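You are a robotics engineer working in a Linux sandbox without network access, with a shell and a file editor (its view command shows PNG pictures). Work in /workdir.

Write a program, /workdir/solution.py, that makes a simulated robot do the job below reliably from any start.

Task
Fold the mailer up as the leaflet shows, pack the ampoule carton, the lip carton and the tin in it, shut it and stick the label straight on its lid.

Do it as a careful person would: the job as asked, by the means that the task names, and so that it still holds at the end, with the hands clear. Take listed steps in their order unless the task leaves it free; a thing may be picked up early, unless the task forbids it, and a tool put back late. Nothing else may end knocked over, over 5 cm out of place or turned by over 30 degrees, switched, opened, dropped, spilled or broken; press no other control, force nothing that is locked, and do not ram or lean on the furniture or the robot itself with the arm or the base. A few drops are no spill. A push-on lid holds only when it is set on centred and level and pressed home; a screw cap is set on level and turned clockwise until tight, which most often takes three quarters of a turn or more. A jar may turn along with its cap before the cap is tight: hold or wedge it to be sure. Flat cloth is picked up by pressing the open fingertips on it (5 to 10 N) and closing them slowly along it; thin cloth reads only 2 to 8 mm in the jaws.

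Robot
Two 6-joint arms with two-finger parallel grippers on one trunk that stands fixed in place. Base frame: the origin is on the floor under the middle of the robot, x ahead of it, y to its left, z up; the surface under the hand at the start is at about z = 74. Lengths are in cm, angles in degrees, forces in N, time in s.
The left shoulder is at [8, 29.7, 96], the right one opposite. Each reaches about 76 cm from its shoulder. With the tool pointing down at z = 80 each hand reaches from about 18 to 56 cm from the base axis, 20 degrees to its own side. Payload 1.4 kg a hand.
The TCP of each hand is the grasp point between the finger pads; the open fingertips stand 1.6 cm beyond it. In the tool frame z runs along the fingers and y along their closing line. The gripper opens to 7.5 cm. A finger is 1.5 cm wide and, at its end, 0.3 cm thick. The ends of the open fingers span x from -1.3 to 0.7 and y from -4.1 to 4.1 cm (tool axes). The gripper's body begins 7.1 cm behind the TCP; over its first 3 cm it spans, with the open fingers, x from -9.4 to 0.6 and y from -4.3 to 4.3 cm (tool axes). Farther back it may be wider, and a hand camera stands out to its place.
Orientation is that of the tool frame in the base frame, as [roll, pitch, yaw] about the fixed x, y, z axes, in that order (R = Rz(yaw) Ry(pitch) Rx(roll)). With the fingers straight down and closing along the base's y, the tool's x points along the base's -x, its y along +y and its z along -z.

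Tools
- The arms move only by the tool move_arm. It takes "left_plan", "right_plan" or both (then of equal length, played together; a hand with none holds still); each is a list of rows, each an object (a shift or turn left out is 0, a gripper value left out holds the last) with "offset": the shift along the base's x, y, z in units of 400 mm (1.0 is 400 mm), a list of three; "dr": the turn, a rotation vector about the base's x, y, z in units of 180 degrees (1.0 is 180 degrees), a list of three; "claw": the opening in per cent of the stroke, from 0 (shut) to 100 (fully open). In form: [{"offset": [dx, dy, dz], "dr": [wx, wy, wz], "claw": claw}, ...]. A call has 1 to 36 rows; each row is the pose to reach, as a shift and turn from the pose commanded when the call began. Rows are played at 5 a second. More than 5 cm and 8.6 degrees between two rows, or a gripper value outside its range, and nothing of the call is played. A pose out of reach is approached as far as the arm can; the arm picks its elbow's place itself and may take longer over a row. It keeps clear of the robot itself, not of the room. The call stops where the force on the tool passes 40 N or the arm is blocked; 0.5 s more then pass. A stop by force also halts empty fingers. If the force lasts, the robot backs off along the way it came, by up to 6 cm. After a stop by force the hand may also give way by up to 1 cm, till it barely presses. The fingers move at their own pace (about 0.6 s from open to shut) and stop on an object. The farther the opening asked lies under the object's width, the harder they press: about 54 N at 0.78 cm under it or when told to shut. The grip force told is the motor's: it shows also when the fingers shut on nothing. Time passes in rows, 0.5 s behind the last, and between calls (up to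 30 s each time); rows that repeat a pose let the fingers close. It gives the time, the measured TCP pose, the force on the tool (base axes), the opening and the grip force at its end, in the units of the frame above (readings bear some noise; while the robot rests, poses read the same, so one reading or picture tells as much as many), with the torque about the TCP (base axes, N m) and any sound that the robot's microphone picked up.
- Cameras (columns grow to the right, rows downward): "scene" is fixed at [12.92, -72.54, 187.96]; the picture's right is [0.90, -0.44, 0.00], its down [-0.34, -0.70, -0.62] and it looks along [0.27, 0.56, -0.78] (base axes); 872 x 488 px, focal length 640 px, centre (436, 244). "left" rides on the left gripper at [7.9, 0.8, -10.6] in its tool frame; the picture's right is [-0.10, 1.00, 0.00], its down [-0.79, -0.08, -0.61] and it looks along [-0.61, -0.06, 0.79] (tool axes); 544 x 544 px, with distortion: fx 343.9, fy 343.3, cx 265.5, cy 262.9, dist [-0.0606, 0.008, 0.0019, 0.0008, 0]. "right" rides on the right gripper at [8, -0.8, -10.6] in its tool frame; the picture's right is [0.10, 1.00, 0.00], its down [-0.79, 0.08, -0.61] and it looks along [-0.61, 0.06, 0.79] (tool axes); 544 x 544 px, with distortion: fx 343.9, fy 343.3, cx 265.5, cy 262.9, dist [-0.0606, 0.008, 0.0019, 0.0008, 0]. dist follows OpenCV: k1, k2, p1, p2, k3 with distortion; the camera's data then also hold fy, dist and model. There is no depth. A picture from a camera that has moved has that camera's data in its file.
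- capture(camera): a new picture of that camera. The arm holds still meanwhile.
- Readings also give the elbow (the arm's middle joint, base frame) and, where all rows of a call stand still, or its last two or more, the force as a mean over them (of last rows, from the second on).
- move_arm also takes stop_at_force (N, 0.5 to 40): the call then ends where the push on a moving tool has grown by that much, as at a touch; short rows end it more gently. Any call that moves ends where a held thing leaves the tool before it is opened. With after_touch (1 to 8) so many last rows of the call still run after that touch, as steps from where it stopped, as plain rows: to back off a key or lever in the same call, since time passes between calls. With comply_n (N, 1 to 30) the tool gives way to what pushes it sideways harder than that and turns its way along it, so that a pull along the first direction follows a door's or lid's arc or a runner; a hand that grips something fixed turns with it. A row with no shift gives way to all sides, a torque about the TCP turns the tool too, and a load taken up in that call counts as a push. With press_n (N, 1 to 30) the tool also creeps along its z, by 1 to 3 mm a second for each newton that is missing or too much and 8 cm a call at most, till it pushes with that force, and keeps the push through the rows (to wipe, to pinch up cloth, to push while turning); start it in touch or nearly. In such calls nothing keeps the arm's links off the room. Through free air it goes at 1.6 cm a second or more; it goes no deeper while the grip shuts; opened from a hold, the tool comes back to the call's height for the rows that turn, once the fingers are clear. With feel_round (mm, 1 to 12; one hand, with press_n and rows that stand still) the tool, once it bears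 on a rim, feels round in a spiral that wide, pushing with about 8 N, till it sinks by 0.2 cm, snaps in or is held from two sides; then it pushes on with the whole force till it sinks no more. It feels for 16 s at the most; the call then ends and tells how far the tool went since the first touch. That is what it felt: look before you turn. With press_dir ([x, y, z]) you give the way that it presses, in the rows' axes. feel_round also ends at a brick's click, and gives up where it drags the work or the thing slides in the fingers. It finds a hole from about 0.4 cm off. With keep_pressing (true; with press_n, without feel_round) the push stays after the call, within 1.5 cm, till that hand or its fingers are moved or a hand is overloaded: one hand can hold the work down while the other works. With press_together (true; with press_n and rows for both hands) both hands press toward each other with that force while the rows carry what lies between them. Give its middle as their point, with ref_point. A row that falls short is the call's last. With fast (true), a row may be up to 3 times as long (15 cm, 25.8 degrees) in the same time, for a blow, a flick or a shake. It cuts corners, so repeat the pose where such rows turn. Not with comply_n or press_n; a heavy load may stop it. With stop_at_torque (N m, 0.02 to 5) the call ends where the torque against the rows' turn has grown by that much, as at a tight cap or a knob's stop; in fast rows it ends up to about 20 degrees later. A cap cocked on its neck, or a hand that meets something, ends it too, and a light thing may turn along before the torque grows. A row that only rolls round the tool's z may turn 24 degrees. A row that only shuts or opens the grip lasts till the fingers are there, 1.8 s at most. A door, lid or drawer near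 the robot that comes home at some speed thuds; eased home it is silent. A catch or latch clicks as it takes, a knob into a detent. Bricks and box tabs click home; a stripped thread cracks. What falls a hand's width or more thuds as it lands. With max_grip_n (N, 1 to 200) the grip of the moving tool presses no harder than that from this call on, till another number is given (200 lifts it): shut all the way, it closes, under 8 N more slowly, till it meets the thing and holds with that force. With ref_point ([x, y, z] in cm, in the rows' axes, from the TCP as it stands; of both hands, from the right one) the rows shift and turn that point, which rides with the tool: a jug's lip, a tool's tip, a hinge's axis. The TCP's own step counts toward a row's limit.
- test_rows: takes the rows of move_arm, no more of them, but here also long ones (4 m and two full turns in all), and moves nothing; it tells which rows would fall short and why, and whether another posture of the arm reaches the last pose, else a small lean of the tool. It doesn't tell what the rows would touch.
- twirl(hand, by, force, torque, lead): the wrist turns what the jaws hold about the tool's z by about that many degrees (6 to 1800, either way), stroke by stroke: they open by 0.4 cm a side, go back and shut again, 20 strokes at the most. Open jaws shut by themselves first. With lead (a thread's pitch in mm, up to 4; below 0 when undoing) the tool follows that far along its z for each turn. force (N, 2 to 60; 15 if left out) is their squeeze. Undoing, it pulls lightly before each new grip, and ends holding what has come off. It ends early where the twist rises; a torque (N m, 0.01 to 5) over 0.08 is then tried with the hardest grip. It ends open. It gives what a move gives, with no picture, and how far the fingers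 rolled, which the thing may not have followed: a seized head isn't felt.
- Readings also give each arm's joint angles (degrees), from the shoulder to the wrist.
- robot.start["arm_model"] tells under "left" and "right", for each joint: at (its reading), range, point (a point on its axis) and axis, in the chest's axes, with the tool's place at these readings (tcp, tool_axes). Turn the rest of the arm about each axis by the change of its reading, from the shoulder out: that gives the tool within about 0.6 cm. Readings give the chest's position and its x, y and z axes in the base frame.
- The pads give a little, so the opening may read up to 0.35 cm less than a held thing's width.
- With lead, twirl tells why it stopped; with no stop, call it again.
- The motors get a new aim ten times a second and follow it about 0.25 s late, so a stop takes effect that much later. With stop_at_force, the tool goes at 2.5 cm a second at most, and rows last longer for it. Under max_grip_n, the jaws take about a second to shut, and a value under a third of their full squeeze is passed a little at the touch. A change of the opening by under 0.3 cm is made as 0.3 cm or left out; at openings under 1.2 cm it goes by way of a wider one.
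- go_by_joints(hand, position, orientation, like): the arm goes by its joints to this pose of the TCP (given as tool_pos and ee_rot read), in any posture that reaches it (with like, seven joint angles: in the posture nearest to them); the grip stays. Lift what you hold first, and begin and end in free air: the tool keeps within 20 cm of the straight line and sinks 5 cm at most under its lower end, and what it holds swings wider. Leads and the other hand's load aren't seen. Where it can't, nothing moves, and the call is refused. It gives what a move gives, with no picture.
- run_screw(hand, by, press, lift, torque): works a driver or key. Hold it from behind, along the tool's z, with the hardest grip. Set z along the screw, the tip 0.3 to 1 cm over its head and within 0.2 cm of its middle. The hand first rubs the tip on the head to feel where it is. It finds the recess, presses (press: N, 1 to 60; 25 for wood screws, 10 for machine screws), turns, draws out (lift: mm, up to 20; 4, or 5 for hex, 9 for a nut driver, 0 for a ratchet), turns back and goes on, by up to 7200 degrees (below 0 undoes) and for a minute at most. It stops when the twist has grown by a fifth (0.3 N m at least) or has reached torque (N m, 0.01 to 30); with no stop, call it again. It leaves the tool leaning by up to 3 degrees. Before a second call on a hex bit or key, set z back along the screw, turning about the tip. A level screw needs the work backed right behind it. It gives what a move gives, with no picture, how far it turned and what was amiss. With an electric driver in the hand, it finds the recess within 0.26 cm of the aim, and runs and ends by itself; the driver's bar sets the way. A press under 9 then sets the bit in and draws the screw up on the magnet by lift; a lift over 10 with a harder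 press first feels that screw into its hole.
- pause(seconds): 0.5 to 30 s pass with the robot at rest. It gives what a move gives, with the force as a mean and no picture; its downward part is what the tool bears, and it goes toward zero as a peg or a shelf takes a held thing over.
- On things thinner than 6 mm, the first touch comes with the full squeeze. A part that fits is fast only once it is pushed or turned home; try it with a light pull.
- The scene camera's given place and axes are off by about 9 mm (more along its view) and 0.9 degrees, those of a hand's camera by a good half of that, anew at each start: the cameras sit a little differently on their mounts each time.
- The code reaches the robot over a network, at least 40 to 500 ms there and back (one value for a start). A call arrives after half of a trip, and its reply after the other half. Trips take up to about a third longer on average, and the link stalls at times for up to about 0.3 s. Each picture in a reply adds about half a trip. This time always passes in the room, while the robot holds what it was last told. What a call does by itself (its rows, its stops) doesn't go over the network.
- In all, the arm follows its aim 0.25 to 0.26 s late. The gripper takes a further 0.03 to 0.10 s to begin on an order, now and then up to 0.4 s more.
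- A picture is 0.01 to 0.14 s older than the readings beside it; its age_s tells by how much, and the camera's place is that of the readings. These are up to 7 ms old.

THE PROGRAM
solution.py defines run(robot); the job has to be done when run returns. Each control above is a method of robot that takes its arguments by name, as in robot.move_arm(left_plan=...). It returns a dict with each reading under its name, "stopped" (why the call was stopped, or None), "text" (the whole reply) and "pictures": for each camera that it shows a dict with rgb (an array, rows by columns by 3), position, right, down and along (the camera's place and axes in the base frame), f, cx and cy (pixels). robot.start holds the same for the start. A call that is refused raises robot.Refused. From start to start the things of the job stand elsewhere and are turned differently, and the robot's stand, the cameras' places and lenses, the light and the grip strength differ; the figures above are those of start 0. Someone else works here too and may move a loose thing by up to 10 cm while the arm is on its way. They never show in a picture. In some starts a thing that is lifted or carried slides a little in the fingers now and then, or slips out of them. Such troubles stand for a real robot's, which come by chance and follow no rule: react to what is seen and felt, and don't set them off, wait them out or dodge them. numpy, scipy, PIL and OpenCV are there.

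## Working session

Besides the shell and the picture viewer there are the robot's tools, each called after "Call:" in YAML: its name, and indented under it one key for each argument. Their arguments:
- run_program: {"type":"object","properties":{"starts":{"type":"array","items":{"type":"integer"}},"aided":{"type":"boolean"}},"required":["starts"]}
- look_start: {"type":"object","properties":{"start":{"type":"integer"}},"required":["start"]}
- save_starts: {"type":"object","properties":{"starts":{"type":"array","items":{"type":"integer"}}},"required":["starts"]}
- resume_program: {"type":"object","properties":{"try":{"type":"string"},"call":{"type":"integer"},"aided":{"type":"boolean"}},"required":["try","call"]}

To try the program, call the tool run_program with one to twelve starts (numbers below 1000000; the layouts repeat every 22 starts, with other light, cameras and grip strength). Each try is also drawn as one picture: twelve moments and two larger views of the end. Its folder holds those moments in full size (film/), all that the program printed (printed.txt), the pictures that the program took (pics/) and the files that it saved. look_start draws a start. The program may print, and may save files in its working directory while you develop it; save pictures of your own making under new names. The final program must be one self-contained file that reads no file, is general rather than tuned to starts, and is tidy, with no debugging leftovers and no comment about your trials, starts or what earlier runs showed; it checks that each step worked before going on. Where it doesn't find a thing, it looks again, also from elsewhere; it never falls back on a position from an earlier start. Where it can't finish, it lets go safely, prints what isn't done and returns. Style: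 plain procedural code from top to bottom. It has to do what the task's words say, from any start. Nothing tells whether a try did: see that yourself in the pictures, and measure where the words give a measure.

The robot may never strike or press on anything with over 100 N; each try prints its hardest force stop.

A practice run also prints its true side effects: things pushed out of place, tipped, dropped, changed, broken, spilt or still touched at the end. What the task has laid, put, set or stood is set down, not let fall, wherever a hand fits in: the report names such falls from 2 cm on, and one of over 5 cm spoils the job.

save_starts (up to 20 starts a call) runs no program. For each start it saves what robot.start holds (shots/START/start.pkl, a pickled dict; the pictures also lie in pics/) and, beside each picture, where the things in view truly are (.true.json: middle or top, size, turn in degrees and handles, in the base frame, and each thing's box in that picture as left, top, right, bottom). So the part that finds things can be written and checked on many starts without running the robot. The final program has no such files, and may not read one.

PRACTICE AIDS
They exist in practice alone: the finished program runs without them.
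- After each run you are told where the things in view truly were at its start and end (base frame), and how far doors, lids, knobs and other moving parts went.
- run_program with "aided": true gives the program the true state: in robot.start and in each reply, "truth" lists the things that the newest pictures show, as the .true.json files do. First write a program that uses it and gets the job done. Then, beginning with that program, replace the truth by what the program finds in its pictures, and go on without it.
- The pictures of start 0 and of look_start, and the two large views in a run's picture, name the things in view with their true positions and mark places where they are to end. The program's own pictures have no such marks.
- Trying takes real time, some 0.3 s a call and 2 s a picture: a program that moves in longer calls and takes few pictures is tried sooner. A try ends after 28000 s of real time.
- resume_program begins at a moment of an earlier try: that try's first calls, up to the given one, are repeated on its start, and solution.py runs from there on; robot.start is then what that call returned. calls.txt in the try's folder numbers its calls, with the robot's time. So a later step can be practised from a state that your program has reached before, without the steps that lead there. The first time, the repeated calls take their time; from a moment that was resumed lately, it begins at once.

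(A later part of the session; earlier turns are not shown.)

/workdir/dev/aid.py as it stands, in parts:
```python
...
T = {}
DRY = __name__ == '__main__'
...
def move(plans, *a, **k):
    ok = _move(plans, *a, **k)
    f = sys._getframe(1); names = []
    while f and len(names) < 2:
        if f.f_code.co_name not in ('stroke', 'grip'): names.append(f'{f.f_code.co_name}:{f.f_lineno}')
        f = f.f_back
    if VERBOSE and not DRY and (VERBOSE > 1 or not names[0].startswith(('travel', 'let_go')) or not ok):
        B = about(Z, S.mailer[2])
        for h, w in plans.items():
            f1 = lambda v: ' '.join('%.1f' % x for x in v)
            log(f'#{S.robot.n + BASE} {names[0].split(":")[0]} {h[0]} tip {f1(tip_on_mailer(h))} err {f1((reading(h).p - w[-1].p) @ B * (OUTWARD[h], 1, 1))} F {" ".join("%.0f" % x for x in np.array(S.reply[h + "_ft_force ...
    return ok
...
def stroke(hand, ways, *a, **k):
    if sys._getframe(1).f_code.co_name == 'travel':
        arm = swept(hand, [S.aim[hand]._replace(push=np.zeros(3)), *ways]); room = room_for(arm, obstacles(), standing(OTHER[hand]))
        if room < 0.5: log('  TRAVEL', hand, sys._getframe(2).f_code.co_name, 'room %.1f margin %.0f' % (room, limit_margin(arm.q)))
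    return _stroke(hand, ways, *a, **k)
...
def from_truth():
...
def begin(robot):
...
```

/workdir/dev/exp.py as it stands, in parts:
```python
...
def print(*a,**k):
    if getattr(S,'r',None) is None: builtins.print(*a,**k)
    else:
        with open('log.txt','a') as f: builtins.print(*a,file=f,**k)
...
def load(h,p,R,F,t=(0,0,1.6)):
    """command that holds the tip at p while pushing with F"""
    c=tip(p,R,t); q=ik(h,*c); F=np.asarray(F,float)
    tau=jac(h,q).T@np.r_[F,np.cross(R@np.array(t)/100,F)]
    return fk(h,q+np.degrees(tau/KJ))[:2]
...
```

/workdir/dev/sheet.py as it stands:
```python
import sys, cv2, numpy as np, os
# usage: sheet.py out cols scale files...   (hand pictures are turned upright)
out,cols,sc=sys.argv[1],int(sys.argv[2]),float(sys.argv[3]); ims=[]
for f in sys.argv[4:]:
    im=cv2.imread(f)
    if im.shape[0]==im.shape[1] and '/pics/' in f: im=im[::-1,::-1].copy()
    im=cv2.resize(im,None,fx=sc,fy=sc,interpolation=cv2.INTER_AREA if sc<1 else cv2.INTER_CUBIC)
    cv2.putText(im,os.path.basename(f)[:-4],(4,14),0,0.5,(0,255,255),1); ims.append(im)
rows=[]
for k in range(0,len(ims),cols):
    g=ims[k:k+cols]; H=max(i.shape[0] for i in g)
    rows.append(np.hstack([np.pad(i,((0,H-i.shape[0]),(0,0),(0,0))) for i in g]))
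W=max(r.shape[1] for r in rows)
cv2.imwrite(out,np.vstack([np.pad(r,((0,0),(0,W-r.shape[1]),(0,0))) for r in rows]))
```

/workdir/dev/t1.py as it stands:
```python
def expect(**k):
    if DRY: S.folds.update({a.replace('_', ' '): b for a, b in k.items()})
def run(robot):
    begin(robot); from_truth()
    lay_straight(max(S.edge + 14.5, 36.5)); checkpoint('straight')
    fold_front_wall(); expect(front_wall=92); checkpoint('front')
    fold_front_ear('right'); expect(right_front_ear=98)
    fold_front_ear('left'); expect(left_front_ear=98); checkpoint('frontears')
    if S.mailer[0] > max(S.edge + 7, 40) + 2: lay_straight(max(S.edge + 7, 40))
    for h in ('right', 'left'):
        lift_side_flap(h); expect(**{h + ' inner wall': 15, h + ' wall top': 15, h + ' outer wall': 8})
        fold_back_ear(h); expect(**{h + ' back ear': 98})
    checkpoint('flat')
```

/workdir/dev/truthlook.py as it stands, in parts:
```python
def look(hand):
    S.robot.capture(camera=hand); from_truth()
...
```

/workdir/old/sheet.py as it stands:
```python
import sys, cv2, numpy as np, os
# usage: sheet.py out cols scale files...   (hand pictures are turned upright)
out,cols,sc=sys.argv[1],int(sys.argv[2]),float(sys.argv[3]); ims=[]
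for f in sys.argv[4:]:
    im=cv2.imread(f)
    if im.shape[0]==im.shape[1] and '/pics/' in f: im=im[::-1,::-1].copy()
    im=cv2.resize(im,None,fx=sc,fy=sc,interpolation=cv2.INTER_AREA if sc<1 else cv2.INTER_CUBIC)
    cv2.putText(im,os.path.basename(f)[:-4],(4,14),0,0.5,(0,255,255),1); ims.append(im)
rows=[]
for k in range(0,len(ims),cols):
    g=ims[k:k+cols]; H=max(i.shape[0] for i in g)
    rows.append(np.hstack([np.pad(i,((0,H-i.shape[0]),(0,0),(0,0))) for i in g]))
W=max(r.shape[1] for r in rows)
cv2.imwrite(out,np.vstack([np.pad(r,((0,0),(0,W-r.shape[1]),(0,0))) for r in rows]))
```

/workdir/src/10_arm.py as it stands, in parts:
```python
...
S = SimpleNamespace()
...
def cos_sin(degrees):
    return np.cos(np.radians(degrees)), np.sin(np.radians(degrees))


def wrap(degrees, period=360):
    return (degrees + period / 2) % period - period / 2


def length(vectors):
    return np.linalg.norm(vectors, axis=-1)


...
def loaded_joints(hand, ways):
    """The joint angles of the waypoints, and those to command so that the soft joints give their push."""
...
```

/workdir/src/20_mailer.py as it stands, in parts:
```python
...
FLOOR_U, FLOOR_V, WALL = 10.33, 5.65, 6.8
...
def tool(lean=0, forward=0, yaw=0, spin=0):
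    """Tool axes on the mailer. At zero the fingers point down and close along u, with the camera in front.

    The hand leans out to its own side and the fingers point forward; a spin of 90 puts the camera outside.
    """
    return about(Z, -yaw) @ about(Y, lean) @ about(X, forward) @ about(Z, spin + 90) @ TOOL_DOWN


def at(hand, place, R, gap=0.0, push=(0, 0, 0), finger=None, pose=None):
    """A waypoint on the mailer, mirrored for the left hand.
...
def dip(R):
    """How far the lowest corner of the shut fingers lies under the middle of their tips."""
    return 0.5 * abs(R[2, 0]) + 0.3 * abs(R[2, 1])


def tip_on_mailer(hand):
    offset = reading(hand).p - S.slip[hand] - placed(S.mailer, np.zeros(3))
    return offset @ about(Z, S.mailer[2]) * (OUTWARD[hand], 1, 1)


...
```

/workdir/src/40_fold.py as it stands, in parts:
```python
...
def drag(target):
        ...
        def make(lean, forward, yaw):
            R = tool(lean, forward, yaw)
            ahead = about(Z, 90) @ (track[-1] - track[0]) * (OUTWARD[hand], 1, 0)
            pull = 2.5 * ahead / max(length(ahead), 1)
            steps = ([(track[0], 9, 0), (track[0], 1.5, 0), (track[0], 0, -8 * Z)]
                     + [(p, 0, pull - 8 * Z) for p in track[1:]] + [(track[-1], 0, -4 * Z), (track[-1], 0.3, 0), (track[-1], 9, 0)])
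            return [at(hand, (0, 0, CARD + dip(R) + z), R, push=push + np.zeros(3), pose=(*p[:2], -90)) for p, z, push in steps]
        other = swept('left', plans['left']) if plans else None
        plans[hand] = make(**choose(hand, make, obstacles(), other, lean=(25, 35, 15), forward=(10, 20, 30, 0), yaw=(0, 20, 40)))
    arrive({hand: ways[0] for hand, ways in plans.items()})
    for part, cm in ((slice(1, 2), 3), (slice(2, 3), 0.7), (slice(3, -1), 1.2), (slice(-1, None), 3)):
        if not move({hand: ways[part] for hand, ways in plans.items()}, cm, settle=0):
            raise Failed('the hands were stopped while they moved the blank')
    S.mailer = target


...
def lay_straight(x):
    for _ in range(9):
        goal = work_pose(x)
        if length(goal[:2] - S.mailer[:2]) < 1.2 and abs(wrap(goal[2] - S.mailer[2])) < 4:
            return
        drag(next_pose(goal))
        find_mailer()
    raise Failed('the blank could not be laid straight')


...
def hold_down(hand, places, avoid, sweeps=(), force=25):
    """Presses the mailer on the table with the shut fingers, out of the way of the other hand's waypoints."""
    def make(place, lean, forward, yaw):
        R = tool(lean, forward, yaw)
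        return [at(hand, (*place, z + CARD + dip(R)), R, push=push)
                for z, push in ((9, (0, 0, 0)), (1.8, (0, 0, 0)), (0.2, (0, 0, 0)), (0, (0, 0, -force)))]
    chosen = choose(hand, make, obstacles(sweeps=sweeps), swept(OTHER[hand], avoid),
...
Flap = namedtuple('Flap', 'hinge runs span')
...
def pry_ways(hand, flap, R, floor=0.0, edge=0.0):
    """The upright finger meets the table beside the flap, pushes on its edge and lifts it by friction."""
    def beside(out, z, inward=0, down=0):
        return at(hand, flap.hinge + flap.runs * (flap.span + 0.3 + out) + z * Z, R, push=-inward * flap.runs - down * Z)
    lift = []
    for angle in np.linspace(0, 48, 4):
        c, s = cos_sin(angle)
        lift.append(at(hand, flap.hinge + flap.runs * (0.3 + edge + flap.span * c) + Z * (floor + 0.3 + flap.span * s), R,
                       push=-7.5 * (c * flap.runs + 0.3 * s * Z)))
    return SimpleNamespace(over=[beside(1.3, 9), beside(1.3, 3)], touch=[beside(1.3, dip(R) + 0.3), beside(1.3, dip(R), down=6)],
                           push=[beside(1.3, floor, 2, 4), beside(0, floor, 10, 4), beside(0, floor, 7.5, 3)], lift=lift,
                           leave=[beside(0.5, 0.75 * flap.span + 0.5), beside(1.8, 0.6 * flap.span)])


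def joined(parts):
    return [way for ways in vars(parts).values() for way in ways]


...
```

```bash
cd /workdir && dev/lg | head -42
```

```text
runs/023_start1
#3 drag l tip 7.9 -1.9 1.8 err -0.1 0.1 -0.2 F 0 -1 3 g0.0 | 40.7,-3.7,-99 t0 
#3 drag r tip 8.0 0.8 1.8 err 0.0 -0.2 -0.2 F -0 0 3 g0.0 | 40.7,-3.7,-99 t0 
#4 drag l tip 8.6 -2.7 0.2 err 0.6 -0.7 -0.3 F 1 2 12 g0.0 | 40.7,-3.7,-99 t0 
#4 drag r tip 8.8 0.3 0.3 err 0.8 -0.7 -0.2 F 0 -0 12 g0.0 | 40.7,-3.7,-99 t0 
#5 drag l tip 5.2 -3.4 0.8 err 0.5 0.1 0.0 F 0 1 -3 g0.0 | 40.6,-5.2,-96 t0 
#5 drag r tip 10.4 1.5 0.8 err -0.2 -0.5 0.0 F -2 4 -4 g0.0 | 40.6,-5.2,-96 t0 
#6 drag l tip 5.0 -3.2 9.6 err 0.3 0.3 0.1 F 1 0 -3 g0.0 | 40.6,-5.2,-96 t0 
#6 drag r tip 10.2 1.8 9.7 err -0.4 -0.2 0.2 F -1 -1 -3 g0.0 | 40.6,-5.2,-96 t0 
#7 cap s 40.6,-5.2,-96 t0 
#10 drag l tip 13.3 -0.1 1.8 err 0.3 -0.1 -0.2 F -0 -4 3 g0.0 | 40.6,-5.2,-96 t0 
#10 drag r tip 8.0 0.7 1.9 err -0.0 -0.3 -0.1 F 1 -2 2 g0.0 | 40.6,-5.2,-96 t0 
#11 drag l tip 13.7 -0.9 0.1 err 0.7 -0.9 -0.4 F 1 -4 11 g0.0 | 40.6,-5.2,-96 t0 
#11 drag r tip 8.6 0.1 0.3 err 0.6 -0.9 -0.2 F 2 0 14 g0.0 | 40.6,-5.2,-96 t0 
#12 drag l tip 12.1 -1.5 0.8 err 0.6 0.3 0.0 F 0 4 -3 g0.0 | 40.4,-5.7,-95 t0 
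#12 drag r tip 9.0 0.8 0.9 err -0.2 -0.6 0.1 F -0 0 -4 g0.0 | 40.4,-5.7,-95 t0 
#13 drag l tip 11.8 -1.7 9.7 err 0.3 0.2 0.2 F 1 -0 -4 g0.0 | 40.4,-5.7,-95 t0 
#13 drag r tip 8.9 1.2 9.4 err -0.3 -0.2 -0.1 F 0 -1 -4 g0.0 | 40.4,-5.7,-95 t0 
#14 cap s 40.4,-5.7,-95 t0 
#17 drag l tip 13.2 0.2 2.0 err 0.2 0.2 -0.0 F -0 1 2 g0.0 | 40.4,-5.7,-95 t0 
#17 drag r tip 7.9 0.8 1.9 err -0.1 -0.2 -0.1 F 0 1 3 g0.0 | 40.4,-5.7,-95 t0 
#18 drag l tip 13.9 -0.7 0.1 err 0.9 -0.7 -0.4 F 1 -5 12 g0.0 | 40.4,-5.7,-94 t0 
#18 drag r tip 8.5 0.1 0.2 err 0.5 -0.9 -0.3 F 2 1 13 g0.0 | 40.4,-5.7,-94 t0 
#19 drag l tip 12.4 -1.3 0.7 err 0.3 0.2 -0.1 F 1 -3 -2 g0.0 | 40.4,-5.9,-94 t0 
#19 drag r tip 8.6 1.1 0.9 err -0.1 -0.3 0.1 F -1 -1 -3 g0.0 | 40.4,-5.9,-94 t0 
#20 drag l tip 12.4 -1.3 9.5 err 0.3 0.2 -0.0 F 1 0 -3 g0.0 | 40.4,-5.9,-94 t0 
#20 drag r tip 8.4 1.4 9.6 err -0.3 0.1 0.1 F -0 -1 -4 g0.0 | 40.4,-5.9,-94 t0 
#21 cap s 40.4,-5.9,-94 t0 
#24 drag l tip 13.0 -0.3 1.6 err -0.0 -0.3 -0.4 F 1 0 2 g0.0 | 40.4,-5.9,-94 t0 
#24 drag r tip 7.9 0.9 2.0 err -0.1 -0.1 -0.0 F -0 -1 3 g0.0 | 40.4,-5.9,-94 t0 
#25 drag l tip 13.7 -0.9 0.1 err 0.7 -0.9 -0.4 F 1 -0 12 g0.0 | 40.4,-5.9,-94 t0 
#25 drag r tip 8.6 0.1 0.2 err 0.6 -0.9 -0.3 F 2 -1 14 g0.0 | 40.4,-5.9,-94 t0 
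#26 drag l tip 12.9 -1.0 0.6 err 0.6 0.2 -0.2 F 2 -1 -2 g0.0 | 40.4,-5.9,-94 t0 
#26 drag r tip 8.4 0.6 0.7 err -0.2 -0.6 -0.1 F 1 0 -2 g0.0 | 40.4,-5.9,-94 t0 
#27 drag l tip 12.7 -0.9 9.4 err 0.4 0.3 -0.1 F 0 -0 -3 g0.0 | 40.4,-5.9,-94 t0 
#27 drag r tip 8.3 1.0 9.7 err -0.2 -0.2 0.2 F 1 -2 -4 g0.0 | 40.4,-5.9,-94 t0 
#28 cap s 40.4,-5.9,-94 t0 
#31 drag l tip 13.0 -0.2 1.8 err 0.0 -0.2 -0.2 F -1 1 2 g0.0 | 40.4,-5.9,-94 t0 
#31 drag r tip 7.8 0.7 1.9 err -0.2 -0.3 -0.1 F 0 0 2 g0.0 | 40.4,-5.9,-94 t0 
#32 drag l tip 13.8 -1.0 0.2 err 0.8 -1.0 -0.4 F -1 -2 13 g0.0 | 40.4,-5.9,-94 t0 
#32 drag r tip 8.5 0.1 0.3 err 0.5 -0.9 -0.3 F 1 1 13 g0.0 | 40.4,-5.9,-94 t0 
#33 drag l tip 12.9 -1.1 0.8 err 0.6 0.2 0.0 F 1 1 -3 g0.0 | 40.4,-5.9,-94 t0 
```

```bash
cd /workdir && python3 - <<'E'
s=open('src/40_fold.py').read()
s=s.replace("pull = 2.5 * ahead / max(length(ahead), 1)","pull = 3.8 * ahead / max(length(ahead), 0.5)")
s=s.replace("""            steps = ([(track[0], 9, 0), (track[0], 1.5, 0), (track[0], 0, -8 * Z)]
                     + [(p, 0, pull - 8 * Z) for p in track[1:]] + [(track[-1], 0, -4 * Z), (track[-1], 0.3, 0), (track[-1], 9, 0)])""",
"""            steps = ([(track[0], 9, 0), (track[0], 1.5, 0), (track[0], -0.1, 0), (track[0], -0.1, -8 * Z)]
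                     + [(p, -0.1, pull - 8 * Z) for p in track] + [(track[-1], -0.1, -7 * Z), (track[-1], 0, 0), (track[-1], 9, 0)])""")
s=s.replace("(slice(2, 3), 0.7), (slice(3, -1), 1.2)","(slice(2, -1), 0.9)")
s=s.replace("(1.8, (0, 0, 0)), (0.2, (0, 0, 0)), (0, (0, 0, -force))","(1.8, (0, 0, 0)), (-0.1, (0, 0, 0)), (-0.1, (0, 0, -force))")
s=s.replace("touch=[beside(1.3, dip(R) + 0.3), beside(1.3, dip(R), down=6)]","touch=[beside(1.3, dip(R)), beside(1.3, dip(R) - 0.1, down=6)]")
s=s.replace("< 1.2 and abs(wrap(goal[2] - S.mailer[2])) < 4:","< 1.5 and abs(wrap(goal[2] - S.mailer[2])) < 5:")
open('src/40_fold.py','w').write(s)
s=open('dev/aid.py').read()
s=s.replace("""    f = sys._getframe(1); names = []""","""    if not DRY and ok:
        for h in plans: QS.append((h, loaded_joints(h, [S.aim[h]]), loaded_joints(h, [S.sent[h]])[0], S.lead[h], S.reply[h + '_joint angles'], S.aim[h].push))
        pickle.dump(QS, open('qs.pkl', 'wb'))
    f = sys._getframe(1); names = []""").replace("T = {}\n","T = {}; QS = []\n")
open('dev/aid.py','w').write(s)
E
dev/mk dev/t1.py -d 1 | tail -2
```

```text
dry ok 215.4 s 115 calls 27 looks
```

Call:
run_program:
  starts: [1]
  aided: true

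```text
start 1: the program ran to its end; ended at 219 s after 121 calls; force stops 0; side effects: none; picture: runs/024_start1/film.png
truly, at the start (base frame, cm): mailer middle [40.7, -3.7, 74.1], turned -99.0 degrees; ampoule carton middle [54.5, 28.5, 75.2], turned -88.0 degrees; mailer inside top [41.1, -3.8, 74.3], turned -99.0 degrees; lip carton middle [36.5, 28.5, 75.2], turned -88.0 degrees; tin middle [43.8, 28.5, 75.2], turned -90.0 degrees; label middle [47.0, -42.6, 81.5], turned -90.0 degrees; label feeder middle [51.3, -42.6, 77.7], turned -90.0 degrees; mailer right inner wall middle [37.5, -24.7, 74.1], turned to 0.0 degrees (shut 90.0, open 0.0); mailer right wall top middle [38.1, -21.0, 74.1], turned to 0.0 degrees (shut 90.0, open 0.0); goods tray middle [47.0, 28.5, 74.6], turned -90.0 degrees; mailer right outer wall middle [38.7, -17.3, 74.1], turned to -0.0 degrees (shut 90.0, open 0.0); mailer right front ear middle [30.0, -14.8, 74.1], turned to -0.0 degrees (shut 90.0, open 0.0); mailer right back ear middle [47.6, -17.4, 74.1], turned to 0.0 degrees (shut 90.0, open 0.0); mailer left inner wall middle [43.9, 17.2, 74.1], turned to 0.0 degrees (shut 90.0, open 0.0); mailer left front ear middle [33.8, 10.0, 74.1], turned to -0.0 degrees (shut 90.0, open 0.0); mailer left wall top middle [43.4, 13.6, 74.1], turned to 0.0 degrees (shut 90.0, open 0.0)
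truly, at the end (base frame, cm): mailer middle [40.3, -6.3, 74.1], turned -92.0 degrees; ampoule carton middle [54.5, 28.5, 75.2], turned -88.0 degrees; mailer inside top [40.7, -6.3, 74.3], turned -92.0 degrees; lip carton middle [36.5, 28.5, 75.2], turned -88.0 degrees; tin middle [43.8, 28.5, 75.2], turned -90.0 degrees; label middle [47.0, -42.6, 81.5], turned -90.0 degrees; mailer left back ear middle [49.5, 3.2, 76.7], turned to 96.0 degrees (shut 90.0, open 0.0); mailer right back ear middle [48.9, -16.3, 76.7], turned to 96.0 degrees (shut 90.0, open 0.0); mailer back wall middle [49.4, -6.6, 74.2], turned to 0.0 degrees (shut 90.0, open 0.0); mailer left wall top middle [40.8, 11.2, 74.2], turned to 6.0 degrees (shut 90.0, open 0.0); mailer left inner wall middle [40.9, 14.7, 75.4], turned to 13.7 degrees (shut 90.0, open 0.0); mailer left outer wall middle [40.7, 7.5, 74.2], turned to 0.3 degrees (shut 90.0, open 0.0); mailer left lid wing middle [58.6, 4.9, 74.2], turned to 0.1 degrees (shut 90.0, open 0.0); mailer right outer wall middle [39.9, -20.0, 74.2], turned to 0.2 degrees (shut 90.0, open 0.0); mailer front wall middle [31.3, -6.0, 74.2], turned to 0.8 degrees (shut 90.0, open 0.0); mailer right wall top middle [39.8, -23.8, 74.2], turned to 7.2 degrees (shut 90.0, open 0.0)
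truly, parts that move: mailer right inner wall turns from 90 (shut) to 0 (open) degrees: 0 at the start, -0.1 to 38.7 on the way, 15.7 at the end; mailer right wall top turns from 90 (shut) to 0 (open) degrees: 0 at the start, -0.1 to 23.6 on the way, 7.2 at the end; mailer right outer wall turns from 90 (shut) to 0 (open) degrees: -0 at the start, -0 to 7.8 on the way, 0.2 at the end; mailer right front ear turns from 90 (shut) to 0 (open) degrees: -0 at the start, -0 to 0.1 on the way, 0.1 at the end; mailer right back ear turns from 90 (shut) to 0 (open) degrees: 0 at the start, 0 to 172 on the way, 96 at the end; mailer left inner wall turns from 90 (shut) to 0 (open) degrees: 0 at the start, 0 to 35.5 on the way, 13.7 at the end; mailer left front ear turns from 90 (shut) to 0 (open) degrees: -0 at the start, -0 to -0 on the way, 0 at the end; mailer left wall top turns from 90 (shut) to 0 (open) degrees: 0 at the start, 0 to 21.7 on the way, 6 at the end
```

```bash
cd /workdir && dev/lg
```

```text
runs/024_start1
#3 drag l tip 7.9 -1.9 1.8 err -0.1 0.1 -0.2 F 0 -1 2 g0.0 | 40.7,-3.7,-99 t0 
#3 drag r tip 8.1 0.8 1.8 err 0.1 -0.2 -0.2 F 1 -0 2 g0.0 | 40.7,-3.7,-99 t0 
#4 drag l tip 5.0 -2.9 0.8 err 0.3 0.6 0.3 F -0 1 -1 g0.0 | 40.3,-5.7,-95 t0 
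#4 drag r tip 10.5 1.6 0.6 err -0.1 -0.4 0.1 F 0 -1 -2 g0.0 | 40.3,-5.7,-95 t0 
#5 drag l tip 5.1 -3.3 9.5 err 0.4 0.1 0.0 F 1 0 -2 g0.0 | 40.3,-5.7,-95 t0 
#5 drag r tip 10.5 1.6 9.8 err -0.1 -0.4 0.3 F -0 2 -2 g0.0 | 40.3,-5.7,-95 t0 
#6 cap s 40.3,-5.7,-95 t0 
#9 drag l tip 13.3 -0.0 2.1 err 0.3 -0.0 0.1 F -2 4 1 g0.0 | 40.3,-5.7,-95 t0 
#9 drag r tip 7.8 0.8 1.8 err -0.2 -0.2 -0.3 F -1 3 -0 g0.0 | 40.3,-5.7,-95 t0 
#10 drag l tip 12.5 -1.2 0.6 err 0.4 0.2 0.1 F -0 1 -4 g0.0 | 40.1,-6.2,-92 t0 
#10 drag r tip 8.5 1.3 0.6 err -0.2 -0.1 0.1 F -1 2 -3 g0.0 | 40.1,-6.2,-92 t0 
#11 drag l tip 12.3 -1.2 9.9 err 0.2 0.1 0.4 F 1 -4 -2 g0.0 | 40.1,-6.2,-92 t0 
#11 drag r tip 8.4 1.3 9.5 err -0.3 -0.2 0.0 F -0 0 -3 g0.0 | 40.1,-6.2,-92 t0 
#12 cap s 40.1,-6.2,-92 t0 
== CHECKPOINT straight call 12 t=21.3
#15 cap l 40.1,-6.2,-92 t0 
#16 hold_down l tip 1.9 4.1 2.4 err -0.1 -0.1 0.1 F 0 0 3 g0.0 | 40.1,-6.2,-92 t0 
#17 hold_down l tip 2.4 3.6 -0.3 err 0.4 -0.6 -0.8 F -1 1 26 g0.0 | 40.1,-6.2,-92 t0 
#18 pry r tip 2.3 -14.1 3.0 err -0.2 -0.0 0.0 F -1 0 3 g0.0 | 40.1,-6.2,-92 t0 
#19 cap r 40.1,-6.2,-92 t0 
#20 pry r tip 2.4 -14.3 0.2 err -0.1 -0.2 0.2 F 2 -1 14 g0.0 | 40.1,-6.2,-92 t0 
#21 pry r tip 2.6 -12.4 0.2 err 0.1 0.3 0.1 F 2 -8 6 g0.0 | 40.2,-6.2,-92 t0 
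#22 pry r tip 1.5 -6.8 6.3 err -1.0 3.4 0.8 F 1 -2 -2 g0.0 | 40.3,-6.2,-92 t0 
#23 pry r tip 2.4 -14.5 3.9 err -0.1 0.0 -0.2 F 0 1 2 g0.0 | 40.3,-6.2,-92 t0 
#24 cap r 40.3,-6.2,-92 t0 
#25 crease r tip 2.4 -14.4 4.7 err -0.1 -0.0 0.1 F -4 3 -2 g0.0 | 40.3,-6.2,-92 t0 
#26 crease r tip 2.9 -1.7 0.6 err 0.4 -0.8 -0.4 F -1 0 5 g0.0 | 40.3,-6.2,-92 t0 
#27 crease r tip 2.5 -11.0 9.6 err 0.0 0.2 0.1 F 0 1 -3 g0.0 | 40.3,-6.2,-92 t0 
#28 cap r 40.3,-6.2,-92 t0 
== CHECKPOINT front call 29 t=54.5
#32 cap l 40.3,-6.2,-92 t0 
#33 hold_down l tip 4.1 1.9 2.0 err 0.1 -0.1 -0.3 F -1 -0 2 g0.0 | 40.3,-6.2,-92 t0 
#34 hold_down l tip 4.4 1.7 0.1 err 0.4 -0.3 -0.3 F 0 1 18 g0.0 | 40.3,-6.2,-92 t0 
#35 cap r 40.3,-6.2,-92 t0 
#36 fold_front_ear r tip 13.9 -10.5 2.2 err 0.0 -0.1 -0.4 F -1 -1 4 g5.5 | 40.3,-6.2,-92 t0 
#37 fold_front_ear r tip 6.8 -5.6 2.5 err 0.0 -0.1 -0.1 F 2 -2 0 g1.58 | 40.3,-6.2,-92 t0 
#38 fold_front_ear r tip 6.7 -5.5 2.5 err -0.1 -0.0 -0.1 F 1 -1 1 g0.0 | 40.3,-6.2,-92 t0 
#39 fold_front_ear r tip 11.6 -4.5 9.2 err 0.0 0.1 0.1 F -1 1 -2 g5.5 | 40.3,-6.2,-92 t0 
#40 cap r 40.3,-6.2,-92 t0 
#44 cap r 40.3,-6.3,-92 t0 
#45 hold_down r tip 3.9 1.7 2.2 err -0.1 -0.3 -0.1 F 0 1 3 g0.0 | 40.3,-6.3,-92 t0 
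#46 hold_down r tip 4.3 1.3 0.2 err 0.3 -0.7 -0.2 F 0 -1 19 g0.0 | 40.3,-6.3,-92 t0 
#47 cap l 40.3,-6.3,-92 t0 
#48 fold_front_ear l tip 13.7 -10.7 2.6 err -0.1 -0.3 -0.0 F 1 1 4 g5.5 | 40.3,-6.3,-92 t0 
#49 fold_front_ear l tip 6.9 -5.5 2.4 err 0.1 -0.0 -0.2 F 1 -1 1 g1.58 | 40.3,-6.3,-92 t0 
#50 fold_front_ear l tip 6.9 -5.5 2.4 err 0.1 -0.0 -0.2 F 3 -2 1 g0.0 | 40.3,-6.3,-92 t0 
#51 fold_front_ear l tip 11.6 -4.6 9.0 err -0.0 0.0 -0.1 F 1 -0 -4 g5.5 | 40.3,-6.3,-92 t0 
#52 cap l 40.3,-6.3,-92 t0 
== CHECKPOINT frontears call 53 t=103.2
#56 cap l 40.3,-6.3,-92 t0 
#57 hold_down l tip 2.9 -0.0 2.3 err -0.1 -0.0 -0.0 F 0 1 3 g0.0 | 40.3,-6.3,-92 t0 
#58 hold_down l tip 3.5 -0.9 -0.4 err 0.5 -0.9 -0.8 F 0 1 27 g0.0 | 40.3,-6.3,-92 t0 
#59 pry r tip 25.8 -0.2 3.0 err -0.2 -0.2 -0.0 F -0 -1 1 g0.0 | 40.3,-6.3,-92 t0 
#60 cap r 40.3,-6.3,-92 t0 
#61 pry r tip 25.9 -0.4 -0.1 err -0.1 -0.4 -0.1 F -1 0 8 g0.0 | 40.3,-6.3,-92 t0 
#62 pry r tip 24.4 -0.3 -0.0 err -0.3 -0.3 0.1 F 8 -3 1 g0.0 | 40.3,-6.3,-92 t0 
#63 pry r tip 22.0 -0.2 5.4 err -0.1 -0.2 0.1 F 4 1 1 g0.0 | 40.3,-6.3,-92 t0 riw:28 rwT:22
#64 pry r tip 26.4 -0.1 3.9 err -0.0 -0.1 -0.2 F -1 1 1 g0.0 | 40.3,-6.3,-92 t0 riw:8 rwT:5
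#65 cap r 40.3,-6.3,-92 t0 riw:8 rwT:5
#66 crease r tip 26.3 -0.1 4.6 err 0.0 -0.1 -0.1 F -1 -2 2 g0.0 | 40.3,-6.3,-92 t0 riw:8 rwT:5
#67 crease r tip 19.4 0.5 5.0 err 1.0 0.5 -0.1 F 4 3 -1 g0.0 | 40.3,-6.3,-92 t0 riw:39 row:8 rwT:24
#68 crease r tip 25.1 -0.3 7.0 err 0.3 -0.3 0.2 F -1 -0 -1 g0.0 | 40.3,-6.3,-92 t0 riw:16 rwT:7
#69 cap r 40.3,-6.3,-92 t0 riw:16 rwT:7
#73 cap l 40.3,-6.3,-92 t0 riw:16 rwT:7
#74 hold_down l tip 3.1 4.0 2.3 err 0.1 0.0 -0.0 F -2 0 2 g0.0 | 40.3,-6.3,-92 t0 riw:16 rwT:7
#75 hold_down l tip 3.7 3.3 -0.3 err 0.7 -0.7 -0.7 F -2 2 27 g0.0 | 40.3,-6.3,-92 t0 riw:16 rwT:7
#76 pry r tip 16.5 8.5 3.1 err -0.2 -0.0 0.1 F 1 -0 1 g0.0 | 40.3,-6.3,-92 t0 riw:16 rwT:7
#77 cap r 40.3,-6.3,-92 t0 riw:16 rwT:7
#78 pry r tip 16.6 8.3 -0.1 err -0.1 -0.2 -0.1 F 0 1 9 g0.0 | 40.3,-6.3,-92 t0 riw:16 rwT:7
#79 pry r tip 14.9 8.3 0.1 err -0.5 -0.2 0.2 F 7 -4 1 g0.0 | 40.3,-6.3,-92 t0 riw:16 rwT:7
#80 pry r tip 12.9 8.3 4.2 err -0.3 -0.2 0.2 F 5 -1 2 g0.0 | 40.3,-6.3,-92 t0 rbe:52 riw:16 rwT:7
#81 pry r tip 17.5 8.2 2.9 err 0.3 -0.3 -0.2 F -0 -2 2 g0.0 | 40.3,-6.3,-92 t0 rbe:22 riw:16 rwT:7
#82 cap r 40.3,-6.3,-92 t0 rbe:22 riw:16 rwT:7
#83 crease r tip 17.4 8.4 3.8 err 0.1 -0.1 -0.0 F -2 -7 2 g0.0 | 40.3,-6.3,-92 t0 rbe:22 riw:16 rwT:7
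#84 crease r tip 7.0 8.4 0.7 err 0.4 -0.1 -0.2 F 1 -4 7 g0.0 | 40.3,-6.3,-92 t0 rbe:172 riw:16 rwT:7
#85 crease r tip 14.8 8.5 7.8 err 0.1 0.0 -0.2 F -1 1 -2 g0.0 | 40.3,-6.3,-92 t0 rbe:96 riw:16 rwT:7
#86 cap r 40.3,-6.3,-92 t0 rbe:96 riw:16 rwT:7
  choose crease l {'R': 0, 'leans': (25, 35)} cost 3.1 margin 52 q3 104 room 0.7 (0.0s)
#90 cap r 40.3,-6.3,-92 t0 rbe:96 rwT:7
#91 hold_down r tip 2.9 0.1 1.9 err -0.1 0.1 -0.4 F 1 -2 3 g0.0 | 40.3,-6.3,-92 t0 rbe:96 rwT:7
#92 hold_down r tip 3.4 -0.7 -0.1 err 0.4 -0.7 -0.5 F -2 2 27 g0.0 | 40.3,-6.3,-92 t0 rbe:96 rwT:7
#93 pry l tip 26.0 -0.2 2.9 err 0.1 -0.2 -0.1 F -1 0 1 g0.0 | 40.3,-6.3,-92 t0 rbe:96 rwT:7
#94 cap l 40.3,-6.3,-92 t0 rbe:96 rwT:7
#95 pry l tip 26.1 -0.1 -0.1 err 0.1 -0.1 -0.1 F -1 2 11 g0.0 | 40.3,-6.3,-92 t0 rbe:96 rwT:7
#96 pry l tip 24.3 -0.1 0.0 err -0.4 -0.1 0.2 F 8 -3 0 g0.0 | 40.3,-6.3,-92 t0 rbe:96 rwT:7
#97 pry l tip 21.8 -0.0 5.5 err -0.2 -0.0 0.2 F 5 -1 0 g0.0 | 40.3,-6.3,-92 t0 liw:32 lwT:20 rbe:96 rwT:7
#98 pry l tip 26.5 -0.1 3.9 err 0.1 -0.1 -0.2 F -3 2 1 g0.0 | 40.3,-6.3,-92 t0 liw:11 lwT:5 rbe:96 rwT:7
#99 cap l 40.3,-6.3,-92 t0 liw:11 lwT:5 rbe:96 rwT:7
#100 crease l tip 26.3 -0.3 4.5 err 0.0 -0.3 -0.2 F -0 -1 2 g0.0 | 40.3,-6.3,-92 t0 liw:11 lwT:5 rbe:96 rwT:7
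#101 crease l tip 19.2 -0.2 4.9 err 0.8 -0.2 -0.2 F 2 -1 -1 g0.0 | 40.3,-6.3,-92 t0 liw:36 low:10 lwT:22 rbe:96 rwT:7
#102 crease l tip 24.7 0.0 6.8 err -0.1 0.0 0.0 F -1 -0 -3 g0.0 | 40.3,-6.3,-92 t0 liw:14 lwT:6 rbe:96 rwT:7
#103 cap l 40.3,-6.3,-92 t0 liw:14 lwT:6 rbe:96 rwT:7
#107 cap r 40.3,-6.3,-92 t0 liw:14 lwT:6 rbe:96 rwT:7
#108 hold_down r tip 3.2 4.1 1.9 err 0.2 0.1 -0.4 F 0 -0 1 g0.0 | 40.3,-6.3,-92 t0 liw:14 lwT:6 rbe:96 rwT:7
#109 hold_down r tip 3.6 3.4 -0.2 err 0.6 -0.6 -0.6 F -0 0 26 g0.0 | 40.3,-6.3,-92 t0 liw:14 lwT:6 rbe:96 rwT:7
#110 pry l tip 16.7 8.6 2.6 err -0.0 0.1 -0.4 F -0 2 2 g0.0 | 40.3,-6.3,-92 t0 liw:14 lwT:6 rbe:96 rwT:7
#111 cap l 40.3,-6.3,-92 t0 liw:14 lwT:6 rbe:96 rwT:7
#112 pry l tip 16.6 8.4 0.0 err -0.1 -0.1 0.0 F 1 -2 10 g0.0 | 40.3,-6.3,-92 t0 liw:14 lwT:6 rbe:96 rwT:7
#113 pry l tip 14.9 8.5 0.2 err -0.5 0.0 0.2 F 9 -2 4 g0.0 | 40.3,-6.3,-92 t0 liw:14 lwT:6 rbe:96 rwT:7
#114 pry l tip 13.3 8.5 4.0 err 0.1 0.0 -0.1 F 10 -10 3 g0.0 | 40.3,-6.3,-92 t0 lbe:48 liw:14 lwT:6 rbe:96 rwT:7
#115 pry l tip 17.6 8.7 3.1 err 0.4 0.2 0.0 F -3 7 -2 g0.0 | 40.3,-6.3,-92 t0 lbe:20 liw:14 lwT:6 rbe:96 rwT:7
#116 cap l 40.3,-6.3,-92 t0 lbe:20 liw:14 lwT:6 rbe:96 rwT:7
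#117 crease l tip 17.2 8.7 3.7 err -0.0 0.2 -0.1 F -1 4 1 g0.0 | 40.3,-6.3,-92 t0 lbe:20 liw:14 lwT:6 rbe:96 rwT:7
#118 crease l tip 7.0 8.3 0.6 err 0.4 -0.2 -0.3 F 1 0 6 g0.0 | 40.3,-6.3,-92 t0 lbe:172 liw:14 lwT:6 rbe:96 rwT:7
#119 crease l tip 14.8 8.3 7.8 err 0.1 -0.2 -0.2 F -1 -0 -2 g0.0 | 40.3,-6.3,-92 t0 lbe:96 liw:14 lwT:6 rbe:96 rwT:7
#120 cap l 40.3,-6.3,-92 t0 lbe:96 liw:14 lwT:6 rbe:96 rwT:7
== CHECKPOINT flat call 121 t=219.2
```

```bash
cd /workdir && python3 - <<'E'
import pickle,numpy as np
np.set_printoptions(precision=2,suppress=True,linewidth=200)
L=pickle.load(open('runs/024_start1/looks.pkl','rb'))
for l in L[2:6]: print(l['call'],l['camera'],[n.replace('mailer ','') for n in l['fresh']])
Q=pickle.load(open('runs/024_start1/qs.pkl','rb'))
for h in ('left','right'):
    E=np.array([np.r_[q[4]-q[1][0][0],q[3]] for q in Q if q[0]==h and not q[5].any()])
    for j in range(6):
        a=E[E[:,6+j]>0.95,j]; b=E[E[:,6+j]<-0.95,j]
        print(h,j+1,'fwd %.2f+-%.2f (%d)  back %.2f+-%.2f (%d)'%(np.median(a),a.std(),len(a),np.median(b),b.std(),len(b)))
E
ls runs/024_start1/pics | grep png | head -12; python3 dev/sheet.py v/a.png 3 1 runs/024_start1/pics/019_right.png runs/024_start1/pics/024_right.png runs/024_start1/pics/015_left.png
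```

```text
15 left ['mailer', 'ampoule carton', 'inside', 'lip carton', 'label', 'front wall', 'back wall', 'right front ear', 'left back ear', 'left outer wall', 'lid', 'left wall top', 'left front ear', 'left lid wing', 'right back ear', 'right outer wall']
19 right ['mailer', 'ampoule carton', 'inside', 'lip carton', 'tin', 'label', 'back wall', 'front wall', 'left back ear', 'right front ear', 'left outer wall', 'lid', 'left wall top', 'left front ear', 'left lid wing', 'right back ear']
24 right ['mailer', 'ampoule carton', 'inside', 'lip carton', 'tin', 'label', 'back wall', 'front wall', 'left back ear', 'left outer wall', 'right front ear', 'lid', 'left wall top', 'left front ear', 'left lid wing', 'right back ear']
28 right ['mailer', 'ampoule carton', 'inside', 'lip carton', 'tin', 'label', 'back wall', 'left back ear', 'left outer wall', 'front wall', 'right front ear', 'lid', 'left wall top', 'left front ear', 'left lid wing', 'right back ear']
000_left.png
000_right.png
000_scene.png
008_scene.png
015_scene.png
019_left.png
024_right.png
030_right.png
035_right.png
040_left.png
044_right.png
051_right.pngTraceback (most recent call last):
  File "<stdin>", line 7, in <module>
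ValueError: operands could not be broadcast together with shapes (7,) (6,) 
[ WARN:0@0.008] global loadsave.cpp:275 findDecoder imread_('runs/024_start1/pics/019_right.png'): can't open/read file: check file path/integrity
Traceback (most recent call last):
  File "/workdir/dev/sheet.py", line 6, in <module>
    if im.shape[0]==im.shape[1] and '/pics/' in f: im=im[::-1,::-1].copy()
       ^^^^^^^^
AttributeError: 'NoneType' object has no attribute 'shape'
```

```bash
cd /workdir && cat > v/qs.py <<'E'
import pickle,numpy as np,sys
np.set_printoptions(precision=2,suppress=True,linewidth=200)
Q=sum((pickle.load(open(f+'/qs.pkl','rb')) for f in sys.argv[1:]),[])
for h in ('left','right'):
    E=np.array([np.r_[np.delete(q[4],2)-q[1][0][0],q[3]] for q in Q if q[0]==h and not q[5].any()])
    for j in range(6):
        a=E[E[:,6+j]>0.95,j]; b=E[E[:,6+j]<-0.95,j]
        print(h,j+1,'fwd %.2f+-%.2f (%d)  back %.2f+-%.2f (%d)'%(np.median(a),a.std(),len(a),np.median(b),b.std(),len(b)))
E
python3 v/qs.py runs/024_start1; python3 dev/sheet.py v/a.png 3 1 runs/024_start1/pics/024_right.png runs/024_start1/pics/030_right.png runs/024_start1/pics/019_left.png
```

```text
left 1 fwd 0.01+-0.17 (18)  back 0.00+-0.27 (18)
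left 2 fwd 0.04+-0.42 (20)  back -0.08+-0.19 (16)
left 3 fwd 0.10+-0.43 (16)  back -0.01+-0.55 (19)
left 4 fwd 0.02+-0.45 (14)  back 0.04+-0.33 (20)
left 5 fwd 0.14+-0.12 (11)  back 0.03+-0.27 (21)
left 6 fwd 0.13+-0.20 (19)  back 0.06+-0.18 (16)
right 1 fwd 0.13+-0.19 (22)  back 0.00+-0.24 (14)
right 2 fwd 0.06+-0.40 (18)  back -0.08+-0.36 (18)
right 3 fwd 0.07+-0.39 (20)  back -0.02+-0.42 (15)
right 4 fwd 0.05+-0.30 (15)  back -0.05+-0.41 (23)
right 5 fwd 0.01+-0.54 (15)  back -0.09+-0.36 (17)
right 6 fwd 0.07+-0.29 (22)  back 0.14+-0.22 (15)
```

View /workdir/v/a.png

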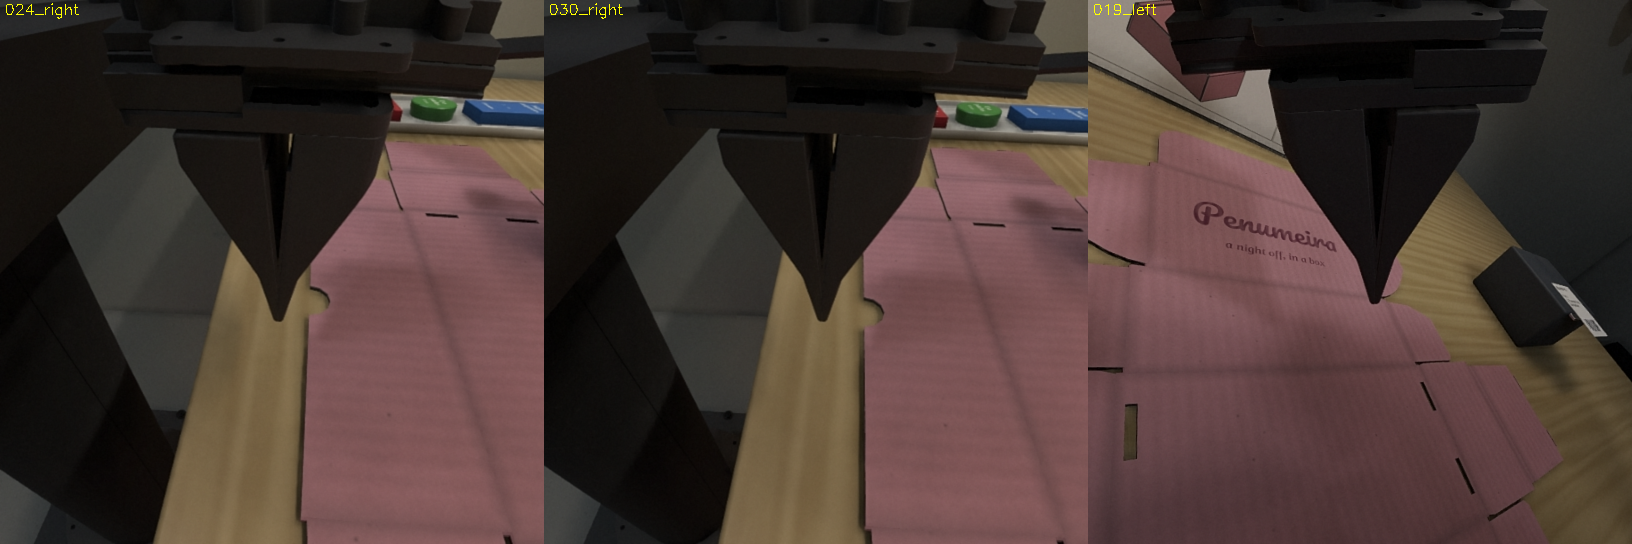

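```bash
cd /workdir && cat > dev/t2.py <<'E'
def run(robot):
    begin(robot); from_truth()
    flap = Flap(np.array([2.5, -FLOOR_V, 0]), -Y, WALL); h='right'
    R = tool(12, spin=90)
    hold_down('left', [(2, 4.2), (2, 2)], joined(pry_ways(h, flap, R)))
    for u, R, F in ((2.5, tool(12, spin=90), 7.5), (3.5, tool(0, spin=90), 7.5), (3.5, tool(0, 5, spin=90), 10)):
        flap = Flap(np.array([u, -FLOOR_V, 0]), -Y, WALL)
        ways = pry_ways(h, flap, R)
        stroke(h, ways.over, cm=3); look(h)
        stroke(h, ways.touch, cm=0.8)
        floor = tip_on_mailer(h)[2]
        stroke(h, pry_ways(h, flap, R, floor).push, cm=0.6); look(h)
        edge = np.clip((tip_on_mailer(h) - flap.hinge) @ flap.runs - flap.span - 0.3, -0.8, 0.8)
        for angle in (0, 4, 8, 14, 22):
            c, s = cos_sin(angle)
            stroke(h, [at(h, flap.hinge + flap.runs * (0.3 + edge + flap.span * c) + Z * (floor + 0.3 + flap.span * s), R, push=-F * (c * flap.runs + 0.3 * s * Z))], settle=0)
            if angle == 4: look(h)
            if not DRY and (tip_on_mailer(h) - S.aim[h].p * 0)[1] > -10.5: break
        stroke(h, ways.leave, cm=2)
        if not DRY and T['mailer front wall']['now'] > 3: break
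E
dev/mk dev/t2.py -r runs/024_start1/cp_straight.pkl -d 1 | tail -2
```

```text
dry ok 50.4 s 41 calls 10 looks
```

Call:
resume_program:
  try: "runs/024_start1"
  call: 12
  aided: true

```text
start 1: the program crashed; ended at 38 s after 11 calls; force stops 1, the hardest at 40 N; side effects: gift is still touched; picture: runs/025_start1/film.png
truly, at the start (base frame, cm): mailer middle [40.7, -3.7, 74.1], turned -99.0 degrees; ampoule carton middle [54.5, 28.5, 75.2], turned -88.0 degrees; mailer inside top [41.1, -3.8, 74.3], turned -99.0 degrees; lip carton middle [36.5, 28.5, 75.2], turned -88.0 degrees; tin middle [43.8, 28.5, 75.2], turned -90.0 degrees; label middle [47.0, -42.6, 81.5], turned -90.0 degrees; label feeder middle [51.3, -42.6, 77.7], turned -90.0 degrees; mailer right inner wall middle [37.5, -24.7, 74.1], turned to 0.0 degrees (shut 90.0, open 0.0); mailer right wall top middle [38.1, -21.0, 74.1], turned to 0.0 degrees (shut 90.0, open 0.0); goods tray middle [47.0, 28.5, 74.6], turned -90.0 degrees; mailer right outer wall middle [38.7, -17.3, 74.1], turned to -0.0 degrees (shut 90.0, open 0.0); mailer right front ear middle [30.0, -14.8, 74.1], turned to -0.0 degrees (shut 90.0, open 0.0); mailer right back ear middle [47.6, -17.4, 74.1], turned to 0.0 degrees (shut 90.0, open 0.0); mailer left inner wall middle [43.9, 17.2, 74.1], turned to 0.0 degrees (shut 90.0, open 0.0); mailer left front ear middle [33.8, 10.0, 74.1], turned to -0.0 degrees (shut 90.0, open 0.0); mailer left wall top middle [43.4, 13.6, 74.1], turned to 0.0 degrees (shut 90.0, open 0.0)
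truly, at the end (base frame, cm): mailer middle [40.2, -6.2, 74.1], turned -92.0 degrees; ampoule carton middle [54.5, 28.5, 75.2], turned -88.0 degrees; mailer inside top [40.6, -6.2, 74.3], turned -92.0 degrees; lip carton middle [36.5, 28.5, 75.2], turned -88.0 degrees; tin middle [43.8, 28.5, 75.2], turned -90.0 degrees; label middle [47.0, -42.6, 81.5], turned -90.0 degrees; mailer front wall middle [31.1, -5.9, 74.2], turned to 1.1 degrees (shut 90.0, open 0.0); mailer back wall middle [49.2, -6.6, 74.2], turned to 0.0 degrees (shut 90.0, open 0.0); mailer right front ear middle [30.8, -18.4, 74.2], turned to 0.0 degrees (shut 90.0, open 0.0); mailer left back ear middle [49.5, 5.9, 74.2], turned to 0.1 degrees (shut 90.0, open 0.0); mailer left outer wall middle [40.7, 7.5, 74.2], turned to 0.3 degrees (shut 90.0, open 0.0); mailer lid middle [58.1, -6.9, 74.2], turned to -0.0 degrees (shut 90.0, open 0.0); mailer left wall top middle [40.8, 11.2, 74.2], turned to 0.2 degrees (shut 90.0, open 0.0); mailer left front ear middle [31.7, 6.6, 74.2], turned to 0.0 degrees (shut 90.0, open 0.0); mailer right outer wall middle [39.7, -20.0, 74.2], turned to 0.1 degrees (shut 90.0, open 0.0); mailer right back ear middle [48.6, -19.1, 74.2], turned to 0.2 degrees (shut 90.0, open 0.0)
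truly, parts that move: mailer right inner wall turns from 90 (shut) to 0 (open) degrees: 0 at the start, 0 to 0 on the way, -0 at the end; mailer right wall top turns from 90 (shut) to 0 (open) degrees: 0 at the start, 0 to 0 on the way, -0 at the end; mailer right outer wall turns from 90 (shut) to 0 (open) degrees: -0 at the start, -0 to 0.2 on the way, 0.1 at the end; mailer right front ear turns from 90 (shut) to 0 (open) degrees: -0 at the start, -0 to -0 on the way, 0 at the end; mailer right back ear turns from 90 (shut) to 0 (open) degrees: 0 at the start, 0 to 0.2 on the way, 0.2 at the end; mailer left inner wall turns from 90 (shut) to 0 (open) degrees: 0 at the start, 0 to 0 on the way, -0 at the end; mailer left front ear turns from 90 (shut) to 0 (open) degrees: -0 at the start, -0 to -0 on the way, 0 at the end; mailer left wall top turns from 90 (shut) to 0 (open) degrees: 0 at the start, 0 to 0.2 on the way, 0.2 at the end
Traceback (most recent call last):
  File "solution.py", line 834, in run
    stroke(h, [at(h, flap.hinge + flap.runs * (0.3 + edge + flap.span * c) + Z * (floor + 0.3 + flap.span * s), R, push=-F * (c * flap.runs + 0.3 * s * Z))], settle=0)
    ~~~~~~^^^^^^^^^^^^^^^^^^^^^^^^^^^^^^^^^^^^^^^^^^^^^^^^^^^^^^^^^^^^^^^^^^^^^^^^^^^^^^^^^^^^^^^^^^^^^^^^^^^^^^^^^^^^^^^^^^^^^^^^^^^^^^^^^^^^^^^^^^^^^^^^^^^^^^^^^^^^^
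  File "solution.py", line 777, in stroke
    return _stroke(hand, ways, *a, **k)
  File "solution.py", line 234, in stroke
    raise Failed(f'the {hand} hand was stopped on its way')
<run_path>.Failed: the right hand was stopped on its way
```

```bash
cd /workdir && dev/lg; ls $(ls -d runs/* | tail -1)/pics | grep png | tr '\n' ' '
```

```text
runs/025_start1
#15 cap l 40.1,-6.2,-92 t0 
#16 hold_down l tip 1.9 3.9 2.3 err -0.1 -0.3 -0.1 F 3 -7 2 g0.0 | 40.1,-6.2,-92 t0 
#17 hold_down l tip 2.5 3.7 -0.3 err 0.5 -0.5 -0.7 F -1 1 27 g0.0 | 40.1,-6.2,-92 t0 
#18 run r tip 2.3 -14.1 3.1 err -0.2 -0.0 0.1 F -0 0 1 g0.0 | 40.1,-6.2,-92 t0 
#19 cap r 40.1,-6.2,-92 t0 
#20 run r tip 2.5 -14.2 0.2 err -0.0 -0.2 0.2 F 1 0 13 g0.0 | 40.1,-6.2,-92 t0 
#21 run r tip 2.6 -12.5 0.2 err 0.1 0.2 0.1 F 2 -10 6 g0.0 | 40.1,-6.2,-92 t0 
#22 cap r 40.1,-6.2,-92 t0 
   TEXT stopped in row 1 (left hand): the force on the tool passed its limit at 40 N (the readings are from after the stop); the commanded pose is now the measured one ['stopped in row 1 (left hand): 
#23 run r tip 2.7 -13.1 0.4 err 0.2 -0.6 -0.1 F -1 -0 0 g0.0 | 40.2,-6.2,-92 t0 
  File "solution.py", line 834, in run
    stroke(h, [at(h, flap.hinge + flap.runs * (0.3 + edge + flap.span * c) + Z * (floor + 0.3 + flap.span * s), R, push=-F * (c * flap.runs + 0.3 * s * Z))], settle=0)
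    ~~~~~~^^^^^^^^^^^^^^^^^^^^^^^^^^^^^^^^^^^^^^^^^^^^^^^^^^^^^^^^^^^^^^^^^^^^^^^^^^^^^^^^^^^^^^^^^^^^^^^^^^^^^^^^^^^^^^^^^^^^^^^^^^^^^^^^^^^^^^^^^^^^^^^^^^^^^^^^^^^^^
  File "solution.py", line 777, in stroke
    return _stroke(hand, ways, *a, **k)
  File "solution.py", line 234, in stroke
    raise Failed(f'the {hand} hand was stopped on its way')
<run_path>.Failed: the right hand was stopped on its way
016_scene.png 020_left.png 025_right.png 028_right.png 
```

```bash
cd /workdir && python3 - <<'E'
import cv2,numpy as np
a=cv2.imread('runs/025_start1/pics/028_right.png')[::-1,::-1]
b=cv2.resize(a[240:380,200:360],None,fx=5,fy=5,interpolation=cv2.INTER_CUBIC)
b=np.clip(b*1.7,0,255).astype('u1')
a=cv2.resize(np.clip(a*1.5,0,255).astype('u1'),(700,700))
cv2.imwrite('v/a.png',np.hstack([a,b]))
E
tail -3 runs/025_start1/calls.txt | cut -c1-900
```

```text
21 36.8 s move_arm
22 36.9 s capture
23 38.1 s move_arm
```

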